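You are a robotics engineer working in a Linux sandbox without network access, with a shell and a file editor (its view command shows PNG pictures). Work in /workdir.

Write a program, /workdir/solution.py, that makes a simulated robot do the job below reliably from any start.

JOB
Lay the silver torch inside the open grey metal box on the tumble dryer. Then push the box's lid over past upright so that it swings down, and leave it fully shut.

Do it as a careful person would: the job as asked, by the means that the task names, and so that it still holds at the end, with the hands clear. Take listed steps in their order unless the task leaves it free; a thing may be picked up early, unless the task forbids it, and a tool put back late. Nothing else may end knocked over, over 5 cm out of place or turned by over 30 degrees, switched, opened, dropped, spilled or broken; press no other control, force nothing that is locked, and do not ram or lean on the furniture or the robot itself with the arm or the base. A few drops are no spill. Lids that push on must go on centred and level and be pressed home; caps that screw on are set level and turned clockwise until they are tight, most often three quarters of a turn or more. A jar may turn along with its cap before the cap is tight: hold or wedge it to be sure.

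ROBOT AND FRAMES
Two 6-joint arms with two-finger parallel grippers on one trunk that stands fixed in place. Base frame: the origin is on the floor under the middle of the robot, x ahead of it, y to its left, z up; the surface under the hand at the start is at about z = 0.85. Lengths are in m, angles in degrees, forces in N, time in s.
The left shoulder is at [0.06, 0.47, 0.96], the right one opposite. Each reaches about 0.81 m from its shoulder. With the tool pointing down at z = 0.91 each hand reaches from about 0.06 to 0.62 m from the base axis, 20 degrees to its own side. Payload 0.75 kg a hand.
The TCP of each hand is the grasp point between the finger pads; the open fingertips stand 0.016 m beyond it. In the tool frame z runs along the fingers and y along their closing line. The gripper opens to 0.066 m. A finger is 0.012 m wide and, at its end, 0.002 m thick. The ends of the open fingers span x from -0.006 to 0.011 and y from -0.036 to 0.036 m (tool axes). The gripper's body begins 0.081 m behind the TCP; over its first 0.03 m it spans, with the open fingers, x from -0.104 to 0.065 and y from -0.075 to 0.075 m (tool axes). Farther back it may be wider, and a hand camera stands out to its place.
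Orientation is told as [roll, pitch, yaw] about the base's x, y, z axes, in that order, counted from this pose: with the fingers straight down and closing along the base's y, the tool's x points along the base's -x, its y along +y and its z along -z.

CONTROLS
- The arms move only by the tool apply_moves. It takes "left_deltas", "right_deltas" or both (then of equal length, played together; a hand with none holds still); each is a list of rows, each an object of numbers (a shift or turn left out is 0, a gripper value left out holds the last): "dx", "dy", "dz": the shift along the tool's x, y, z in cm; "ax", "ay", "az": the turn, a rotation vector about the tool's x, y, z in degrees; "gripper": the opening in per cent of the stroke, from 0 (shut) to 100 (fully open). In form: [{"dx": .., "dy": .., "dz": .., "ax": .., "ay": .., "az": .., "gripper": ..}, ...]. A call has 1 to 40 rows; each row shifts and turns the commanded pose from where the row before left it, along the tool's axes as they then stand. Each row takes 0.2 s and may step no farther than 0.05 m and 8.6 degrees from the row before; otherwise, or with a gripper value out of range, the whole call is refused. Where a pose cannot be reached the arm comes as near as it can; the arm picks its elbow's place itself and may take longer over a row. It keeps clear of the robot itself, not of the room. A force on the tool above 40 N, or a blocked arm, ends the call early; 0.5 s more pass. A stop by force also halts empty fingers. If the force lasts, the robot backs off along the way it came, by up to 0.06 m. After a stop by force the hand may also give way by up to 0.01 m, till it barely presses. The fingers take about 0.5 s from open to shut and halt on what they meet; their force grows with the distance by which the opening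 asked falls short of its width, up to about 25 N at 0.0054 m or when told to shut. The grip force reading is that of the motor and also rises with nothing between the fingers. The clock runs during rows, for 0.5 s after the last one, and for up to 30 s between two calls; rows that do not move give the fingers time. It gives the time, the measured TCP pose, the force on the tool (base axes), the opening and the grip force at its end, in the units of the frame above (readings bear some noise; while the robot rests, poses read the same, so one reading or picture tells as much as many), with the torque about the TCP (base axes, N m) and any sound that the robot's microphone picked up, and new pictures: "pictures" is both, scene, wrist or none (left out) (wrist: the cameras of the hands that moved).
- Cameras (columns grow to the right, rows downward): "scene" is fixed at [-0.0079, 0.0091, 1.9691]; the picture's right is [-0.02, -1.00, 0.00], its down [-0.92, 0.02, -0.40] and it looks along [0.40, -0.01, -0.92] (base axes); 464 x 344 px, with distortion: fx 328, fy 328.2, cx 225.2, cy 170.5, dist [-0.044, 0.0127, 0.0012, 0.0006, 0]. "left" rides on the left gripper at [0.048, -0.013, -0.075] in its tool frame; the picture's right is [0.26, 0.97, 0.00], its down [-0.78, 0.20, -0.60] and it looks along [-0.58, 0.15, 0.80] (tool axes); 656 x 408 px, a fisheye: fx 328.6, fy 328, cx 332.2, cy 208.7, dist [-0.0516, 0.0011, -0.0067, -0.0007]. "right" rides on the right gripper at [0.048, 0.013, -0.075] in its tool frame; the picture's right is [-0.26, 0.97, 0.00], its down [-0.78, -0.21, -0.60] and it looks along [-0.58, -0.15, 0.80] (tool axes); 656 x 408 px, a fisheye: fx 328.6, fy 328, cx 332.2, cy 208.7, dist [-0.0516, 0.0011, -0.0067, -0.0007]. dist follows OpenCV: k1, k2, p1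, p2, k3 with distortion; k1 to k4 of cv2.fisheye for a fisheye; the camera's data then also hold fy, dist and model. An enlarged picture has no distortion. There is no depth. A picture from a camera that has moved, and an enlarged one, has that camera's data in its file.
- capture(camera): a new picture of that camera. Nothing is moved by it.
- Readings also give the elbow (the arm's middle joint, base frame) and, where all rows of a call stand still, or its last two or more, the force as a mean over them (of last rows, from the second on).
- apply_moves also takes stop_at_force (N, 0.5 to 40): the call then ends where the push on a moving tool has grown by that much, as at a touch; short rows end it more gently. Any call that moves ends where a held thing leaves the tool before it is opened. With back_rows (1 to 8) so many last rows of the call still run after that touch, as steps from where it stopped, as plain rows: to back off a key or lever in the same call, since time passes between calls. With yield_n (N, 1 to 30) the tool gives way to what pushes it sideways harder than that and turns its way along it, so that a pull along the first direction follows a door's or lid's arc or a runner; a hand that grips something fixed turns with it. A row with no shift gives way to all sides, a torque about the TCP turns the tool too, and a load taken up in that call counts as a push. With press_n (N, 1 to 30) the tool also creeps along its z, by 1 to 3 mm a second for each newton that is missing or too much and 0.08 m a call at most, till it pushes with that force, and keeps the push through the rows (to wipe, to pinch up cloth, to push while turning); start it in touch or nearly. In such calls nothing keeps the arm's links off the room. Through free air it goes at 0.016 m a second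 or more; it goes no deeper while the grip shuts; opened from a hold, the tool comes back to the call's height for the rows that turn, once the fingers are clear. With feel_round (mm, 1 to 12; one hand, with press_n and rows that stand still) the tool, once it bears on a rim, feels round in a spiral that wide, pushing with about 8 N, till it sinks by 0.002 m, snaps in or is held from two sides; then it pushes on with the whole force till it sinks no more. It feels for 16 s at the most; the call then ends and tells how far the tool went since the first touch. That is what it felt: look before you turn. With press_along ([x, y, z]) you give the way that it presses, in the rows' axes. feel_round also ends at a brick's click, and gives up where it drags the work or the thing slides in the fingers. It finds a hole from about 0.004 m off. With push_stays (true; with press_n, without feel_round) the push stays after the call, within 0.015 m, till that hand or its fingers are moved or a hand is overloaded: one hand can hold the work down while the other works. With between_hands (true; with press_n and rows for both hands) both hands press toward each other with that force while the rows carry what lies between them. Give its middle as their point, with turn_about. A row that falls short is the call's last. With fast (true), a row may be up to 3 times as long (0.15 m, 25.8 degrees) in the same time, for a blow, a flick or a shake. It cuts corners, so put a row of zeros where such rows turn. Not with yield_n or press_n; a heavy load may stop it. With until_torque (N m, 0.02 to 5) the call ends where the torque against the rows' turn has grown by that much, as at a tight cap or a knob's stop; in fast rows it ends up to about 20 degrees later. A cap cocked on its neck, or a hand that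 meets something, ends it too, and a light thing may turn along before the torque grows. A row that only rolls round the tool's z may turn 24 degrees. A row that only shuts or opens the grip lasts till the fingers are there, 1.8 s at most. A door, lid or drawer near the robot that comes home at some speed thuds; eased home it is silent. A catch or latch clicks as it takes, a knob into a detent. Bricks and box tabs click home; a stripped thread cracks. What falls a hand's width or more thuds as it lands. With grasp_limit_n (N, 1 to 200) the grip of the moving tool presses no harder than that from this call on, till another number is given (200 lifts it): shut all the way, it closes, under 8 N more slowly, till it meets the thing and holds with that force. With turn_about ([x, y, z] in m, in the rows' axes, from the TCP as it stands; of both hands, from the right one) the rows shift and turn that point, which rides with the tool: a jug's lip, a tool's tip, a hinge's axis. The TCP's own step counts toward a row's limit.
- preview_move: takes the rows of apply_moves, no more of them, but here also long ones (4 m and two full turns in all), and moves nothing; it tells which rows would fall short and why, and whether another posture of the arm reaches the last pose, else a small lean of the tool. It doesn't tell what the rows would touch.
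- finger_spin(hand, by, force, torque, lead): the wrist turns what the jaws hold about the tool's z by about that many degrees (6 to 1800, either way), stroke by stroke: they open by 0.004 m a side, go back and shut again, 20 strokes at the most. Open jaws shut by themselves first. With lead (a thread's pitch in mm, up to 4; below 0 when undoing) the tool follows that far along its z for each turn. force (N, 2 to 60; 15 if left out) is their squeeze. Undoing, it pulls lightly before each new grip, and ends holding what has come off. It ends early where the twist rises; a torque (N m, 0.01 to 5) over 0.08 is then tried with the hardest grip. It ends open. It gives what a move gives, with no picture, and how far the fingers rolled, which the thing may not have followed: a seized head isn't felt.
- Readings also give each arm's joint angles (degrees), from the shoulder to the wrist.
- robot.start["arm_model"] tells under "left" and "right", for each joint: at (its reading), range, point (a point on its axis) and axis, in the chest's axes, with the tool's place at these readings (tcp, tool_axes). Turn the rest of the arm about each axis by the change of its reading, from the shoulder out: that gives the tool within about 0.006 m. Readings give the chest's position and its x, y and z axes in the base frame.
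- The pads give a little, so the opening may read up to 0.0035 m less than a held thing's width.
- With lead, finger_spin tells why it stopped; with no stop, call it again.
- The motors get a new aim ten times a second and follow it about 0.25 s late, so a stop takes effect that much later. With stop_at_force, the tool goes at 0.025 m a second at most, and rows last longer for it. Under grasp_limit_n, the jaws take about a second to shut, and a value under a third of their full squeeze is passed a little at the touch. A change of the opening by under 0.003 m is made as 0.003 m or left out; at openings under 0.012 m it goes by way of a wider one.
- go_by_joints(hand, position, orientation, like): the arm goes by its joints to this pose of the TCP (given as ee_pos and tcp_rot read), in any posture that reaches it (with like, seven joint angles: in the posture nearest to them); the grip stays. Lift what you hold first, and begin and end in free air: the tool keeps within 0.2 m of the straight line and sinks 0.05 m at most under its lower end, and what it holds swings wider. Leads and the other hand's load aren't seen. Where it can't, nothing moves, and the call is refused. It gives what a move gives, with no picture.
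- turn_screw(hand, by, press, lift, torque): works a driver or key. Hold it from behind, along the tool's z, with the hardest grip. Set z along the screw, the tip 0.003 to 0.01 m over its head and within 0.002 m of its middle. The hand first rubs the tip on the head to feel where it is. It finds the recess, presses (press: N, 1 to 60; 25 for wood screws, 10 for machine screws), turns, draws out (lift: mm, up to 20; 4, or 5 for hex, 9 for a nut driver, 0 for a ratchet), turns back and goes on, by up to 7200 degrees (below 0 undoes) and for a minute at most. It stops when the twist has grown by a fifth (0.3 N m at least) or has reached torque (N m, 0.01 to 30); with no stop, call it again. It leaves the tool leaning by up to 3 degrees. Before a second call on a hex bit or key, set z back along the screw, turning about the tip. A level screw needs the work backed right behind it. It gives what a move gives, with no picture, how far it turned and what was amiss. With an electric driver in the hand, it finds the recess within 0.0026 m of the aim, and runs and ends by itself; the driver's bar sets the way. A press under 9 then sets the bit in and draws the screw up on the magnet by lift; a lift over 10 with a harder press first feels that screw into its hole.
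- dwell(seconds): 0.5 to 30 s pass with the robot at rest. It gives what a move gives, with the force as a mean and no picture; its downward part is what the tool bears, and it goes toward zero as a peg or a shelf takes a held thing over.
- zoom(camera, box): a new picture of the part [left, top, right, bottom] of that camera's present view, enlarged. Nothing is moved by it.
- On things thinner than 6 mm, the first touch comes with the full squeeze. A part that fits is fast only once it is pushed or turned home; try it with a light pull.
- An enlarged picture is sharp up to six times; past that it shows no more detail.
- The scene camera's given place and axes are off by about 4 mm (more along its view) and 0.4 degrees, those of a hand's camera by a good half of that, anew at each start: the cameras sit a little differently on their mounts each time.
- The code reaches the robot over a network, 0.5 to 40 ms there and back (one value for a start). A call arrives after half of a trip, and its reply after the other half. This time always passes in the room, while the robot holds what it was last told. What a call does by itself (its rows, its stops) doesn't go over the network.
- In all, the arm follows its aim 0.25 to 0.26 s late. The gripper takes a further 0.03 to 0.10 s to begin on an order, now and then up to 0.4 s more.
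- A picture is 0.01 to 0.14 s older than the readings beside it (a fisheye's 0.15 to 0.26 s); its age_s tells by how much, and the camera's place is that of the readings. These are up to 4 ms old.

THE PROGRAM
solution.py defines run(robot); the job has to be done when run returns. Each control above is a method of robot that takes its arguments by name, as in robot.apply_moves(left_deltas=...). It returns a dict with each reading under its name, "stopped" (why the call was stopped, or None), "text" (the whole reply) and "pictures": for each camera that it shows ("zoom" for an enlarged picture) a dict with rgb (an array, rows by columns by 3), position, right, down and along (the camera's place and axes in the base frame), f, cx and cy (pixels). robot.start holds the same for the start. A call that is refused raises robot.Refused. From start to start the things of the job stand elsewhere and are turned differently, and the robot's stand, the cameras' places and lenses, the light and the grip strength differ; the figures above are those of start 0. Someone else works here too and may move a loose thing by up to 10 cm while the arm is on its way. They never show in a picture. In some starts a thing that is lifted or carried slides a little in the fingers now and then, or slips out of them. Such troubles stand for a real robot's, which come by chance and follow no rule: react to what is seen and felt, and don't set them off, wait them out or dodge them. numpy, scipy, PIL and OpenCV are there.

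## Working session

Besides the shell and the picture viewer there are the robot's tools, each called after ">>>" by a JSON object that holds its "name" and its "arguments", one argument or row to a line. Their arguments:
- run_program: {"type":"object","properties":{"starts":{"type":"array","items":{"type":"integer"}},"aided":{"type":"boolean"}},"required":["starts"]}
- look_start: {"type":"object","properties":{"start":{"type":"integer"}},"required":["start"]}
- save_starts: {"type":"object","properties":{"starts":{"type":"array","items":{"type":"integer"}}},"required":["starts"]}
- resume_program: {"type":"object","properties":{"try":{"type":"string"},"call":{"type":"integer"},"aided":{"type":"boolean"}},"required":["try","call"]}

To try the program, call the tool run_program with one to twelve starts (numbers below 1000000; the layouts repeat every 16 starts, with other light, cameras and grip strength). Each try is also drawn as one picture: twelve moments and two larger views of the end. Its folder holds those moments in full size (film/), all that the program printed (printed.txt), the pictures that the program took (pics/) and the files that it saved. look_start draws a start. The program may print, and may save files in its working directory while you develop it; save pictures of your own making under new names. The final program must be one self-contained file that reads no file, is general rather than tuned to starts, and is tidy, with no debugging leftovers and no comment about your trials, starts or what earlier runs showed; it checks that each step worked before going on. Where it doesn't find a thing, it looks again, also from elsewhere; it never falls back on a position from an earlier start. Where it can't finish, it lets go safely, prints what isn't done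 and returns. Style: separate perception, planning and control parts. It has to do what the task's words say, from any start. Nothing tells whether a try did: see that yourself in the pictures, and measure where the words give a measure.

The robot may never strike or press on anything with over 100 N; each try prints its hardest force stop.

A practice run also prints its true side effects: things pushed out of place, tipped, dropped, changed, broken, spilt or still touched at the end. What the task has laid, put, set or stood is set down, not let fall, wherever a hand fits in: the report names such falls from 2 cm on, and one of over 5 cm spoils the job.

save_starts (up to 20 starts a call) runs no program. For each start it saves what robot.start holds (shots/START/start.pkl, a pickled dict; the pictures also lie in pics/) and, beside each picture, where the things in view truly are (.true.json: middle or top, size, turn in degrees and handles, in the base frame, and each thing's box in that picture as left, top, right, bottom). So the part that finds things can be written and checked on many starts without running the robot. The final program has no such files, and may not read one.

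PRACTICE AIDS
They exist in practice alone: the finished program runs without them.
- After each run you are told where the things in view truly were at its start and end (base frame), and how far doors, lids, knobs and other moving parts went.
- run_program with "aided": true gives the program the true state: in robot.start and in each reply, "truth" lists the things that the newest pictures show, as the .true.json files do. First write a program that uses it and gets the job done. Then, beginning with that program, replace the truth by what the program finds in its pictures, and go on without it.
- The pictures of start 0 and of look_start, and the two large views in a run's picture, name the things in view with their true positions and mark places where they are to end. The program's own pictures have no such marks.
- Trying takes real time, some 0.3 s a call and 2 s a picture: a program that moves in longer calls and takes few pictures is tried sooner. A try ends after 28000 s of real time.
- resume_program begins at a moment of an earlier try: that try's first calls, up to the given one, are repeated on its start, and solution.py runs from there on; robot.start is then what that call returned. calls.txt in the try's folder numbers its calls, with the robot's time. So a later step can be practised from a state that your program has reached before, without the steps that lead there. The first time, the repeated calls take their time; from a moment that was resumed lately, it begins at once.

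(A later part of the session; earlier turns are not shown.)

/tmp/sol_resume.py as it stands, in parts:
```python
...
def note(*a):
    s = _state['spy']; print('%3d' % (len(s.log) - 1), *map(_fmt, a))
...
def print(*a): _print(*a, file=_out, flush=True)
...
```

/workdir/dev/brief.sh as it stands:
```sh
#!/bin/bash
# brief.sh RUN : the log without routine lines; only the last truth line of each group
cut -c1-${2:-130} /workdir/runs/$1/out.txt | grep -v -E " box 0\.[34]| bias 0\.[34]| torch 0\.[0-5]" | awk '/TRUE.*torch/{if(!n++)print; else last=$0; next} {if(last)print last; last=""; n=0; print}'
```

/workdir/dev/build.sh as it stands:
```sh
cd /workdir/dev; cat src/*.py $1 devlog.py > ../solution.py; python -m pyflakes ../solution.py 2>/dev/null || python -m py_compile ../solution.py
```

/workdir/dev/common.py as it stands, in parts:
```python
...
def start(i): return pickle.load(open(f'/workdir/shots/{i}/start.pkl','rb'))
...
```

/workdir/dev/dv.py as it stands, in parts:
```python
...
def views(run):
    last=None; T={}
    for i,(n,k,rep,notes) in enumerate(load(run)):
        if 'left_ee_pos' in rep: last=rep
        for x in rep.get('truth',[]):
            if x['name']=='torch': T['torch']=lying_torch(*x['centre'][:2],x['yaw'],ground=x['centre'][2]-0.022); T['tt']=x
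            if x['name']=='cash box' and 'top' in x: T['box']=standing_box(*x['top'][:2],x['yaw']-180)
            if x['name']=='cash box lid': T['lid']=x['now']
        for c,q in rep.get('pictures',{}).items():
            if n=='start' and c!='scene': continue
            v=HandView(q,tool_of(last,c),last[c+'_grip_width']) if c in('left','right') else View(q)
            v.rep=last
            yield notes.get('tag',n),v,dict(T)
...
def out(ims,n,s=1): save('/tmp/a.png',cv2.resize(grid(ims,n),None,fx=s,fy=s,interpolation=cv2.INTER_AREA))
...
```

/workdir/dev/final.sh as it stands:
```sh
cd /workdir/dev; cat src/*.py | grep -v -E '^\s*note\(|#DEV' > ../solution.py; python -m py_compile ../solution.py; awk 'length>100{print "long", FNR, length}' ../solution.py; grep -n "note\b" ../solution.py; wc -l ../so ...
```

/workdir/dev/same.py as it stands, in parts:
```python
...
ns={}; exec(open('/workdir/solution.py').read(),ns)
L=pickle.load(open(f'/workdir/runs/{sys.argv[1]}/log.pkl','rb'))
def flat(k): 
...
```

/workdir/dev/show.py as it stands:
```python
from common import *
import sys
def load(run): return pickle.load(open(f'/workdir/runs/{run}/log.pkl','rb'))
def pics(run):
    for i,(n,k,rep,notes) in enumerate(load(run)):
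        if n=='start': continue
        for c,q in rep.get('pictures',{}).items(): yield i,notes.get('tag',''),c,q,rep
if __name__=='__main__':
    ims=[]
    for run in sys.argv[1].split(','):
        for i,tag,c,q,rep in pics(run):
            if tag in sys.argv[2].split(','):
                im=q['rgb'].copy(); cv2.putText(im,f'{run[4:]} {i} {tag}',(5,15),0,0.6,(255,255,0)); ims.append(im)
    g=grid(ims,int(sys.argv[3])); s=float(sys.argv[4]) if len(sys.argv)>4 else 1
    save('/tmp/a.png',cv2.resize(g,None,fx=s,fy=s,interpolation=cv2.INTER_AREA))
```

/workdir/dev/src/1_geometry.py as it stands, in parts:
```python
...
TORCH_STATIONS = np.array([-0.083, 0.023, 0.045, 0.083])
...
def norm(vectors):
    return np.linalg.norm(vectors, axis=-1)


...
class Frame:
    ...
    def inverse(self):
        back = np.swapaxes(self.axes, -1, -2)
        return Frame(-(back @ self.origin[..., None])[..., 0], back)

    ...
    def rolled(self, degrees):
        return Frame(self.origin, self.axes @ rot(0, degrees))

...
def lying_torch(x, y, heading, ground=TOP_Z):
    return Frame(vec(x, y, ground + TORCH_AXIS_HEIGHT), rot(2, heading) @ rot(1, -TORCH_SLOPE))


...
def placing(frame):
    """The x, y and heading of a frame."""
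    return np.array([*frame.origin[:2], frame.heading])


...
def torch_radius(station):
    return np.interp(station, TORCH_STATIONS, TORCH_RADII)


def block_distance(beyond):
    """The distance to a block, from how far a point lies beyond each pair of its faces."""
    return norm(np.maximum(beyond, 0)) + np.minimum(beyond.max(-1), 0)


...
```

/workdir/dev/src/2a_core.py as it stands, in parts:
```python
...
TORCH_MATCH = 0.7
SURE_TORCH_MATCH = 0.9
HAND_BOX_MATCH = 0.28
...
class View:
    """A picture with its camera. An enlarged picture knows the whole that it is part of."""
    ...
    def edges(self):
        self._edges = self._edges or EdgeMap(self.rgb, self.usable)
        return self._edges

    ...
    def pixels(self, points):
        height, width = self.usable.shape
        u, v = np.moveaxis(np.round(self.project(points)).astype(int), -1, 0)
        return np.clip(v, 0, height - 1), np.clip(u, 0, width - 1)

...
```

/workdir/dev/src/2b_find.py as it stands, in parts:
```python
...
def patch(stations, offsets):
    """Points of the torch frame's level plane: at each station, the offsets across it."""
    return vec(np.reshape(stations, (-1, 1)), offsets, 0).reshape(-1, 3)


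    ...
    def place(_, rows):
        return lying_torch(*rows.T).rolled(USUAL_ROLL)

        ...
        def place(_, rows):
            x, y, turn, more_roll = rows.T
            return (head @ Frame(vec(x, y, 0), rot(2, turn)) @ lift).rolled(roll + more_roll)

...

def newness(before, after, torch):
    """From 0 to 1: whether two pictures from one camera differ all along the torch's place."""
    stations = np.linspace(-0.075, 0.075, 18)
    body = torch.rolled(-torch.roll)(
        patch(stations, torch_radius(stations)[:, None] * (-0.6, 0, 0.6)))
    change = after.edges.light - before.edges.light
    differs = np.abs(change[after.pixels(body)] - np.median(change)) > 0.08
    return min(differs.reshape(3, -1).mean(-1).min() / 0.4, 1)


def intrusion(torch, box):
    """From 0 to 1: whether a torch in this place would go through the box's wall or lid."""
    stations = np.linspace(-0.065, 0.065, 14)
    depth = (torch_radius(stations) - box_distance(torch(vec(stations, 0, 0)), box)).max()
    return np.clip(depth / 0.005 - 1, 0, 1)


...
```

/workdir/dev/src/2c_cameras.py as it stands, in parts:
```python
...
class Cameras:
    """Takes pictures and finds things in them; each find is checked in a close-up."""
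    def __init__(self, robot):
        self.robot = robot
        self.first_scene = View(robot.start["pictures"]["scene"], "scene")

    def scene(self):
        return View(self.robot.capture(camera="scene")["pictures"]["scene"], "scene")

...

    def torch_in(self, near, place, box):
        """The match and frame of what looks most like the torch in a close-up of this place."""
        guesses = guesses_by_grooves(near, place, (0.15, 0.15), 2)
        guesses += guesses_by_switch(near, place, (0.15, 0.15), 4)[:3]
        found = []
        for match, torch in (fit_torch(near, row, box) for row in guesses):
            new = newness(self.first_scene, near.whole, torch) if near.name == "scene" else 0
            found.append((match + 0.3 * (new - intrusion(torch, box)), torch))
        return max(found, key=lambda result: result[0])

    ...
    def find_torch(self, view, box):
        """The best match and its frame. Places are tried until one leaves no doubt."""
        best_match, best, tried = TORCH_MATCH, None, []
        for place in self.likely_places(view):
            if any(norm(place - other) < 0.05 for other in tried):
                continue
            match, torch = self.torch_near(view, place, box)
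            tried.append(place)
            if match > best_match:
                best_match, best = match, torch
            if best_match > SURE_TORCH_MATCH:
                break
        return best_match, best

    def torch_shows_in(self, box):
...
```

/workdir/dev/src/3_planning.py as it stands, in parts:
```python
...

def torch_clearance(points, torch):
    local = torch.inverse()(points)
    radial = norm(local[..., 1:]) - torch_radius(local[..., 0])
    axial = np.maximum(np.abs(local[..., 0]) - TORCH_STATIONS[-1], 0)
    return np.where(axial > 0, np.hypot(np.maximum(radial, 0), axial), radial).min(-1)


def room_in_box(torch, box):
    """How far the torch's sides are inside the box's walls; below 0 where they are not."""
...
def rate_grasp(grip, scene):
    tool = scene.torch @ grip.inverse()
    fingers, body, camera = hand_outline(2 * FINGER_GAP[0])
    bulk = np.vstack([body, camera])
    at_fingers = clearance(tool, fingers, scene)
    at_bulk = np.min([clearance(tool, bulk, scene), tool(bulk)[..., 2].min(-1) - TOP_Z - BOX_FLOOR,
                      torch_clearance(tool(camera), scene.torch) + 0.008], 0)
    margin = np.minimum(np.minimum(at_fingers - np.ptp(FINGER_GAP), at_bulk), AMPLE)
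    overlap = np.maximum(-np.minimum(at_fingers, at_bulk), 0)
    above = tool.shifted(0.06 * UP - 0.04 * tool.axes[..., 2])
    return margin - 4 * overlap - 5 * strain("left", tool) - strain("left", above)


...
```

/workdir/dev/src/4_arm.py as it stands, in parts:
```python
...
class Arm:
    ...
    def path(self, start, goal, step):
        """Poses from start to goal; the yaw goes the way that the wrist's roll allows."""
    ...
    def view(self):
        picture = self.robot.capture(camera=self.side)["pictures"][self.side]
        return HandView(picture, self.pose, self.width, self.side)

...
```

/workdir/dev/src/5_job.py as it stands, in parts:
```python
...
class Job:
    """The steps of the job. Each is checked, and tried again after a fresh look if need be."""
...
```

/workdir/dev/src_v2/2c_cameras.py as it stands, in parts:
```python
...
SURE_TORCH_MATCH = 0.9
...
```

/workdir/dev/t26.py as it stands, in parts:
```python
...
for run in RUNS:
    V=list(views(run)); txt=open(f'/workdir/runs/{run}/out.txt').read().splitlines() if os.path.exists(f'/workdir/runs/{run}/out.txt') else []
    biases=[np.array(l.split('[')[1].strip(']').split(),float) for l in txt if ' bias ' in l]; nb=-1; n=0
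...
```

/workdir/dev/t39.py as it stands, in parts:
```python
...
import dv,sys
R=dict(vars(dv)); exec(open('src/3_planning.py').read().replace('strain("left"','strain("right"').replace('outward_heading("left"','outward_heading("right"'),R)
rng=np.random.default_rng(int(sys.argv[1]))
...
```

View /tmp/a.png

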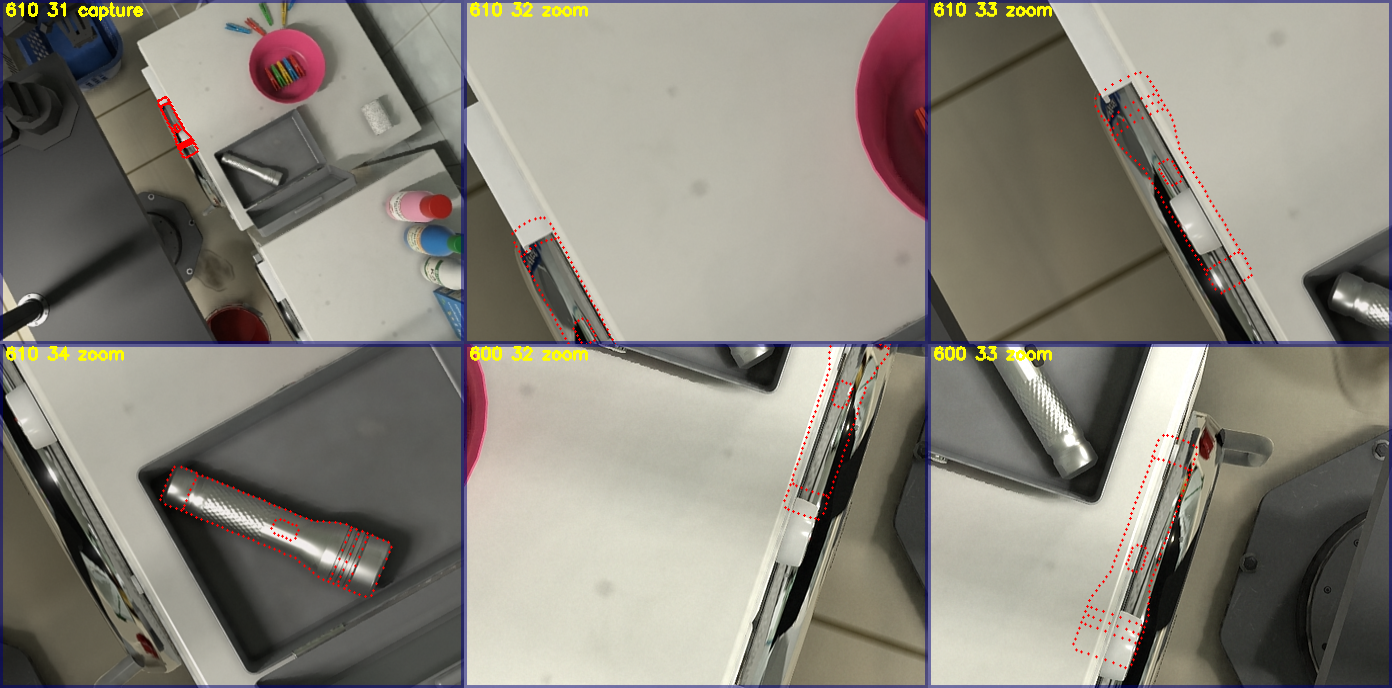

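```bash
cd /workdir/dev; cat > t42.py <<'E'
from dv import *
import os,re
def newness2(before, after, torch, former):
    stations = np.linspace(-0.075, 0.075, 18)
    body = torch.rolled(-torch.roll)(patch(stations, torch_radius(stations)[:, None] * (-0.6, 0, 0.6)))
    change = after.edges.light - before.edges.light
    differs = np.abs(change[after.pixels(body)] - np.median(change)) > 0.08
    differs |= torch_clearance(body[:,None], former)<0.003
    return min(differs.reshape(3, -1).mean(-1).min() / 0.4, 1)
res=[]
for run in sorted(os.listdir('/workdir/runs')):
    if not re.match('01[2-7]|02[14]',run) or not os.path.exists(f'/workdir/runs/{run}/log.pkl'): continue
    L=load(run)
    first=View(L[0][2]['pictures']['scene']); scene=None; former=None; T=None
    for line in open(f'/workdir/runs/{run}/out.txt') if os.path.exists(f'/workdir/runs/{run}/out.txt') else []:
        m=re.match(r'\s*TRUE \d+ torch \[(.*)\]',line)
        if m: T=[float(x) for x in m.group(1).split(',')]; continue
        m=re.match(r'\s*(\d+) torch ([\d.]+) \[(\S+) (\S+) (\S+)\] (\S+)',line)
        if not m or T is None: continue
        i=int(m.group(1)); match=float(m.group(2)); t=lying_torch(*map(float,m.groups()[2:5]))
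        true=np.hypot(t.origin[0]-T[0],t.origin[1]-T[1])<0.035
        if former is None:
            if true: former=t
            res.append((run,i,'first',true,match,0,0)); continue
        j=i
        while not (L[j][0]=='capture' and 'scene' in L[j][2]['pictures']): j-=1
        s=View(L[j][2]['pictures']['scene'])
        res.append((run,i,'later',true,match,newness(first,s,t),newness2(first,s,t,former)))
print(len(res))
for kind in('first','later'):
  for true in (True,False):
    R=[r for r in res if r[2]==kind and r[3]==true]
    print(kind,true,len(R))
    R.sort(key=lambda r:(r[4]-0.3*r[5]+0.6*r[6])*(1 if true else -1))
    for r in R[:8]: print('   ',r[0],r[1],'%.2f %.2f %.2f'%r[4:])
R=[r for r in res if r[2]=='later' and r[3]]; print(sorted(round(r[6],2) for r in R)[:20])
R=[r for r in res if r[2]=='later' and not r[3]]; print(sorted(round(r[6],2) for r in R)[-20:])
E
python t42.py
```

```text
Traceback (most recent call last):
  File "/workdir/dev/t42.py", line 14, in <module>
    first=View(L[0][2]['pictures']['scene']); scene=None; former=None; T=None
               ~~~~~~~~~~~~~~~~~~~^^^^^^^^^
KeyError: 'scene'
```

```bash
cd /workdir/dev; sed -i "s/^    L=load(run)$/    L=load(run)\n    if 'scene' not in L[0][2]['pictures']: continue/" t42.py; python t42.py
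```

```text
423
first True 38
    024_start613 5 0.99 0.00 0.00
    021_start518 4 1.06 0.00 0.00
    016_start412 4 1.07 0.00 0.00
    016_start413 4 1.07 0.00 0.00
    017_start413 4 1.07 0.00 0.00
    021_start516 4 1.07 0.00 0.00
    016_start424 4 1.08 0.00 0.00
    017_start404 4 1.08 0.00 0.00
first False 13
    016_start403 6 0.69 0.00 0.00
    016_start420 4 0.69 0.00 0.00
    021_start523 4 0.65 0.00 0.00
    024_start613 4 0.63 0.00 0.00
    016_start403 7 0.57 0.00 0.00
    016_start403 5 0.56 0.00 0.00
    024_start603 4 0.52 0.00 0.00
    021_start523 5 0.47 0.00 0.00
later True 173
    016_start420 37 0.40 1.00 1.00
    016_start403 59 0.46 1.00 1.00
    016_start409 143 0.48 1.00 1.00
    016_start406 103 0.57 1.00 1.00
    016_start409 145 0.60 1.00 1.00
    017_start427 77 0.70 0.69 0.69
    016_start409 162 0.62 1.00 1.00
    016_start413 104 0.63 1.00 1.00
later False 199
    016_start427 112 0.77 1.00 1.00
    016_start409 154 0.76 1.00 1.00
    016_start427 113 0.71 1.00 1.00
    016_start427 111 0.59 1.00 1.00
    024_start610 33 0.86 0.00 0.00
    024_start610 78 0.86 0.00 0.00
    016_start413 135 0.85 0.00 0.00
    016_start413 71 0.83 0.00 0.00
[np.float64(0.69), np.float64(0.69), np.float64(0.69), np.float64(0.83), np.float64(0.83), np.float64(0.97), 1, 1, 1, 1, 1, 1, 1, 1, 1, 1, 1, 1, 1, 1]
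[np.float64(0.0), np.float64(0.0), np.float64(0.0), np.float64(0.0), np.float64(0.0), np.float64(0.14), np.float64(0.14), np.float64(0.28), np.float64(0.28), np.float64(0.42), np.float64(0.83), 1, 1, 1, 1, 1, 1, 1, 1, 1]
```

```bash
cd /workdir/dev; python - <<'E'
import re
def sub(f,a,b):
    s=open(f).read(); assert s.count(a)==1,(f,a,s.count(a)); open(f,'w').write(s.replace(a,b))
old='''def torch_clearance(points, torch):
    local = torch.inverse()(points)
    radial = norm(local[..., 1:]) - torch_radius(local[..., 0])
    axial = np.maximum(np.abs(local[..., 0]) - TORCH_STATIONS[-1], 0)
    return np.where(axial > 0, np.hypot(np.maximum(radial, 0), axial), radial).min(-1)


'''
sub('src/3_planning.py',old,'')
sub('src/3_planning.py','torch_clearance(tool(camera), scene.torch) + 0.008]','torch_distance(tool(camera), scene.torch).min(-1) + 0.008]')
sub('src/1_geometry.py','def block_distance(beyond):','''def torch_distance(points, torch):
    local = torch.inverse()(points)
    radial = norm(local[..., 1:]) - torch_radius(local[..., 0])
    axial = np.maximum(np.abs(local[..., 0]) - TORCH_STATIONS[-1], 0)
    return np.where(axial > 0, np.hypot(np.maximum(radial, 0), axial), radial)


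def block_distance(beyond):''')
sub('src/2b_find.py','''def newness(before, after, torch):
    """From 0 to 1: whether two pictures from one camera differ all along the torch's place."""''','''def newness(before, after, torch, former):
    """From 0 to 1: whether two pictures from one camera differ all along the torch's place.
    They need not where it overlaps the torch's `former` place, if that is known."""''')
sub('src/2b_find.py','''> 0.08
    return min(differs''','''> 0.08
    if former:
        differs |= torch_distance(body, former) < 0.003
    return min(differs''')
sub('src/2c_cameras.py','''        self.first_scene = View(robot.start["pictures"]["scene"], "scene")
''','''        self.first_scene = View(robot.start["pictures"]["scene"], "scene")
        self.first_torch = None
''')
sub('src/2c_cameras.py','''    def torch_in(self, near, place, box):''','''    def novelty(self, near, torch):
        """From -1 to 1. Once the torch has been seen, nothing else that lay there at the start
        can be it, however alike it looks."""
        if near.name != "scene":
            return 0.0
        new = newness(self.first_scene, near.whole, torch, self.first_torch)
        return 2 * new - 1 if self.first_torch else new

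    def torch_in(self, near, place, box):''')
sub('src/2c_cameras.py','''        found = []
        for match, torch in (fit_torch(near, row, box) for row in guesses):
            new = newness(self.first_scene, near.whole, torch) if near.name == "scene" else 0
            found.append((match + 0.3 * (new - intrusion(torch, box)), torch))
        return max(found''','''        found = [(match + 0.3 * (self.novelty(near, torch) - intrusion(torch, box)), torch)
                 for match, torch in (fit_torch(near, row, box) for row in guesses)]
        return max(found''')
sub('src/2c_cameras.py','''            if best_match > SURE_TORCH_MATCH:
                break
        return best_match, best''','''            if best_match > SURE_TORCH_MATCH:
                self.first_torch = self.first_torch or best
                break
        return best_match, best''')
E
grep -n "torch_clearance" src/*.py; bash final.sh
```

```text
1571 ../solution.py
```

```bash
cd /workdir/dev; sed -i 's/^SURE_TORCH_MATCH = 0.9$/SURE_TORCH_MATCH = 0.95/' src/2a_core.py; cat > handhook.py <<'E'

_find_torch = Cameras.find_torch
_blind = {'on': True}
def _blind_find(self, view, box):
    if view.name == 'scene' and _blind['on']:
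        return TORCH_MATCH, None
    result = _find_torch(self, view, box)
    note('hand search', view.name, result[0], result[1] and placing(result[1]))
    if result[1] and result[0] > SURE_TORCH_MATCH: _blind['on'] = False
    return result
Cameras.find_torch = _blind_find
_mt = Job.move_torch
def _mt2(self, scene, grip):
    _blind['on'] = False
    return _mt(self, scene, grip)
Job.move_torch = _mt2
E
bash build.sh handhook.py
```

```text
(no output)
```

>>> {"name": "run_program", "arguments": {
  "starts": [620,625],
  "aided": true
}}

```text
start 620: the program ran to its end; ended at 277 s after 95 calls; force stops 0; side effects: none; picture: runs/025_start620/film.png
truly, at the start (base frame, m): torch middle [0.454, 0.158, 0.872], turned -43.0 degrees; cash box top [0.495, -0.009, 0.854], turned 180.0 degrees; cash box lid middle [0.495, -0.139, 0.984], turned to 105.0 degrees (shut 0.0, open 105.0); washing machine program dial middle [0.346, -0.495, 0.776], turned to -0.0 degrees (shut 0.0, open 315.0); tumble dryer water tank middle [0.408, 0.348, 0.768], slid to 0.0 (shut 0.0, open 0.2); washing machine soap drawer middle [0.437, -0.314, 0.77], slid to 0.0 (shut 0.0, open 0.2); clothes peg middle [0.598, 0.348, 0.855], turned -45.0 degrees; peg jaw middle [0.605, 0.35, 0.855], turned to -0.0 degrees (shut 0.0, open 14.0); pink towel middle [0.438, 0.895, 1.173], its own corners [[0.458, 0.758, 1.055], [0.45, 1.012, 1.061], [0.433, 1.022, 1.056], [0.426, 0.773, 1.061]], 14% lying open
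truly, at the end (base frame, m): torch middle [0.486, -0.009, 0.876], turned -31.0 degrees; cash box lid middle [0.494, -0.01, 0.926], turned to -0.0 degrees (shut 0.0, open 105.0); washing machine program dial middle [0.346, -0.495, 0.776], turned to -0.0 degrees (shut 0.0, open 315.0); clothes peg middle [0.598, 0.348, 0.855], turned -45.0 degrees; peg jaw middle [0.605, 0.35, 0.855], turned to -0.0 degrees (shut 0.0, open 14.0); washing machine soap drawer middle [0.437, -0.314, 0.77], slid to 0.0 (shut 0.0, open 0.2)
truly, parts that move: cash box lid turns from 0 (shut) to 105 (open) degrees: 105 at the start, -0 to 105 on the way, -0 at the end; washing machine program dial turns from 0 (shut) to 315 (open) degrees: -0 at the start, -0 to -0 on the way, -0 at the end; tumble dryer water tank slides from 0 (shut) to 200 (open) mm: 0 at the start, 0 to 0 on the way, 0 at the end; washing machine soap drawer slides from 0 (shut) to 200 (open) mm: 0 at the start, 0 to 0 on the way, 0 at the end; peg jaw turns from 0 (shut) to 14 (open) degrees: -0 at the start, -0 to -0 on the way, -0 at the end; tumble dryer program dial turns from 0 (shut) to 315 (open) degrees: -0 at the start, -0 to -0 on the way, -0 at the end; peg jaw turns from 0 (shut) to 14 (open) degrees: -0 at the start, -0 to -0 on the way, -0 at the end; peg jaw turns from 0 (shut) to 14 (open) degrees: -0 at the start, -0 to -0 on the way, -0 at the end

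start 625: the program ran to its end; ended at 172 s after 74 calls; force stops 0; side effects: none; picture: runs/025_start625/film.png
truly, at the start (base frame, m): torch middle [0.383, 0.326, 0.872], turned -139.0 degrees; cash box top [0.445, -0.009, 0.854], turned 180.0 degrees; cash box lid middle [0.445, -0.139, 0.984], turned to 105.0 degrees (shut 0.0, open 105.0); washing machine program dial middle [0.296, -0.495, 0.776], turned to -0.0 degrees (shut 0.0, open 315.0); clothes peg middle [0.548, 0.348, 0.855], turned -45.0 degrees; tumble dryer water tank middle [0.358, 0.348, 0.768], slid to 0.0 (shut 0.0, open 0.2); peg jaw middle [0.555, 0.35, 0.855], turned to -0.0 degrees (shut 0.0, open 14.0); washing machine soap drawer middle [0.387, -0.314, 0.77], slid to 0.0 (shut 0.0, open 0.2); pink towel middle [0.388, 0.895, 1.173], its own corners [[0.408, 0.758, 1.055], [0.4, 1.012, 1.061], [0.383, 1.022, 1.056], [0.376, 0.773, 1.061]], 14% lying open; starch bottle middle [0.69, -0.474, 0.97], turned -77.0 degrees; clothes peg middle [0.592, 0.329, 0.855], turned -70.0 degrees; peg jaw middle [0.6, 0.328, 0.855], turned to -0.0 degrees (shut 0.0, open 14.0)
truly, at the end (base frame, m): torch middle [0.452, 0.002, 0.876], turned 0.0 degrees; cash box lid middle [0.445, -0.006, 0.926], turned to -0.0 degrees (shut 0.0, open 105.0); washing machine program dial middle [0.296, -0.495, 0.776], turned to -0.0 degrees (shut 0.0, open 315.0); clothes peg middle [0.548, 0.348, 0.855], turned -45.0 degrees; tumble dryer water tank middle [0.358, 0.348, 0.768], slid to 0.0 (shut 0.0, open 0.2); peg jaw middle [0.555, 0.35, 0.855], turned to -0.0 degrees (shut 0.0, open 14.0); washing machine soap drawer middle [0.387, -0.314, 0.77], slid to 0.0 (shut 0.0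, open 0.2); clothes peg middle [0.592, 0.329, 0.855], turned -70.0 degrees; starch bottle middle [0.69, -0.474, 0.97], turned -77.0 degrees; peg jaw middle [0.6, 0.328, 0.855], turned to -0.0 degrees (shut 0.0, open 14.0)
truly, parts that move: cash box lid turns from 0 (shut) to 105 (open) degrees: 105 at the start, -0 to 105 on the way, -0 at the end; washing machine program dial turns from 0 (shut) to 315 (open) degrees: -0 at the start, -0 to -0 on the way, -0 at the end; tumble dryer water tank slides from 0 (shut) to 200 (open) mm: 0 at the start, 0 to 0 on the way, 0 at the end; peg jaw turns from 0 (shut) to 14 (open) degrees: -0 at the start, -0 to -0 on the way, -0 at the end; washing machine soap drawer slides from 0 (shut) to 200 (open) mm: 0 at the start, 0 to 0 on the way, 0 at the end; peg jaw turns from 0 (shut) to 14 (open) degrees: -0 at the start, -0 to -0 on the way, -0 at the end; tumble dryer program dial turns from 0 (shut) to 315 (open) degrees: -0 at the start, -0 to -0 on the way, -0 at the end; peg jaw turns from 0 (shut) to 14 (open) degrees: -0 at the start, -0 to -0 on the way, -0 at the end
```

```bash
cd /workdir; for s in 620 625; do echo == $s; bash dev/brief.sh 025_start$s 120; done
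```

```text
== 620
      TRUE 0 torch [0.454, 0.158, 0.872, -43.0, 0.0]
      TRUE 0 cash box [0.495, -0.009, 0.854, 180.0, 0.0]
 11 torch 0.761 [0.287 0.082 -79.4] 29.4 0.869
 13 cut off 0.653 [0.317 0.217 96.6]
 14 torch 0.603 [0.318 0.214 97.5] -22.2 0.869
 17 torch 0.637 [0.314 0.225 89.7] -34.3 0.869
 18 torch 0.619 [0.314 -0.034 94.9] -91.5 0.869
 19 cut off 0.623 [0.311 0.009 97.3]
 20 torch 0.658 [0.302 -0.087 88.2] -23.9 0.869
 20 hand search left 0.761 [0.287 0.082 -79.4]
 24 torch 0.856 [0.447 0.163 -40.7] -16.1 0.869
 25 torch 0.799 [0.450 0.158 -41.3] -28.5 0.869
 29 torch 0.853 [0.451 0.158 -38.5] -14.5 0.869
 31 torch 0.811 [0.451 0.159 -40.8] -29.4 0.869
 31 hand search left 0.856 [0.447 0.163 -40.7]
 35 torch 0.968 [0.452 0.161 -41.7] -17.9 0.869
 35 hand search left 0.968 [0.452 0.161 -41.7]
 36 plan 0.025 [-41.7 22.3 -0.1] 1
 46 by hand 7 0.85 True [0.529 -0.126 2.3 2.2 -0.478 -0.095 1.6]
 48 by hand 7 0.848 True [3.3 2.6 0.8 0.3 0.8 0.4 0.6]
 51 grasp [2.4 1.6 -1.0] 3.79 0.058
 54 gripped [1.3 2.0 -1.6] 0.0277 33.2
 55 by hand 6 0.768 True [4.7 0.8 -0.9 2.7 -0.3 -0.2]
      TRUE 56 torch [0.451, 0.161, 0.872, -43.0, 0.0]
      TRUE 58 torch [0.481, -0.008, 1.006, -28.0, 11.0]
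 61 by hand 6 0.794 True [-4.0 -2.7 2.0 -1.8 -0.6 0.0]
 61 lay 0.0268 [-29.6 22.4 4.7]
      TRUE 62 torch [0.484, -0.006, 1.006, -32.0, 11.0]
      TRUE 68 torch [0.483, -0.005, 0.877, -31.0, 4.0]
      TRUE 68 cash box [0.495, -0.009, 0.854, -180.0, 0.0]
      TRUE 69 torch [0.485, -0.006, 0.876, -31.0, 2.0]
      TRUE 70 cash box [0.495, -0.009, 0.854, 180.0, 0.0]
 71 down -18 16.7 0.0269
      TRUE 72 torch [0.486, -0.009, 0.876, -31.0, 0.0]
      TRUE 72 cash box [0.494, -0.011, 0.854, -180.0, 0.0]
 79 cut off 0.68 [0.483 -0.012 157.4]
 80 torch 1.46 [0.481 -0.014 -29.9] -20.3 0.873
 80 hand search scene 1.46 [0.481 -0.014 -29.9]
 85 open lid 0.44
   ! 90 269.5 None ['heard: click'] ['move', '<genexpr>', 'travel', 'push_lid']
 95 open lid 0.211
The torch is in the box and the lid is shut.
== 625
      TRUE 0 torch [0.383, 0.326, 0.872, -139.0, 0.0]
      TRUE 0 cash box [0.445, -0.009, 0.854, 180.0, 0.0]
 12 torch 0.863 [0.376 0.352 -138.1] -27.2 0.869
 13 cut off 0.723 [0.375 0.352 -138.4]
 14 torch 0.898 [0.376 0.352 -138.1] -26.8 0.869
 15 torch 0.962 [0.376 0.352 -138.2] -27.3 0.869
 15 hand search left 0.962 [0.376 0.352 -138.2]
 16 plan 0.025 [-138.2 17.9 0.0] 1
 26 by hand 7 0.906 True [-1.8 10.9 3.1 0.9 -0.3 1.3 0.8]
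 28 by hand 7 0.889 True [-7.2 16.7 0.4 -3.1 -2.8 1.6 6.0]
 30 grasp [0.9 1.6 2.9] 2.94 0.058
      TRUE 31 torch [0.38, 0.329, 0.872, -138.0, 1.0]
 32 gripped [1.0 1.8 2.5] 0.0295 20.1
 33 by hand 6 0.838 True [1.3 -0.0 -4.5 10.1 -2.8 -1.5]
      TRUE 34 torch [0.376, 0.33, 0.875, -138.0, 1.0]
      TRUE 36 torch [0.45, 0.002, 1.01, -3.0, 13.0]
 38 box 0.296 [0.441 -0.003 -0.059]
 39 by hand 6 0.844 True [-1.4 0.9 1.1 0.8 2.3 0.2]
 39 lay 0.0284 [0.5 17.1 -0.4]
      TRUE 40 torch [0.453, 0.003, 1.008, -3.0, 13.0]
      TRUE 48 torch [0.453, -0.002, 0.877, 0.0, 7.0]
 49 down -18 19.1 0.0285
      TRUE 50 torch [0.453, 0.002, 0.876, 0.0, 0.0]
      TRUE 54 cash box [0.445, -0.008, 0.854, -180.0, 0.0]
 58 cut off 1.36 [0.447 0.006 1.3]
 59 torch 1.33 [0.446 0.005 2.5] -25 0.873
 59 hand search scene 1.33 [0.446 0.005 2.5]
 64 open lid 0.38
   ! 69 164.4 None ['heard: click'] ['move', '<genexpr>', 'travel', 'push_lid']
 74 open lid 0.184
The torch is in the box and the lid is shut.
```

```bash
cd /workdir; bash dev/final.sh; cp solution.py dev/final_026.py; grep -n -E "open\(|pickle|truth|note|DEV" solution.py
```

```text
1571 ../solution.py
901:    def lid_is_open(self, box):
1524:            if self.cameras.lid_is_open(box):
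1538:        if self.cameras.lid_is_open(box):
```

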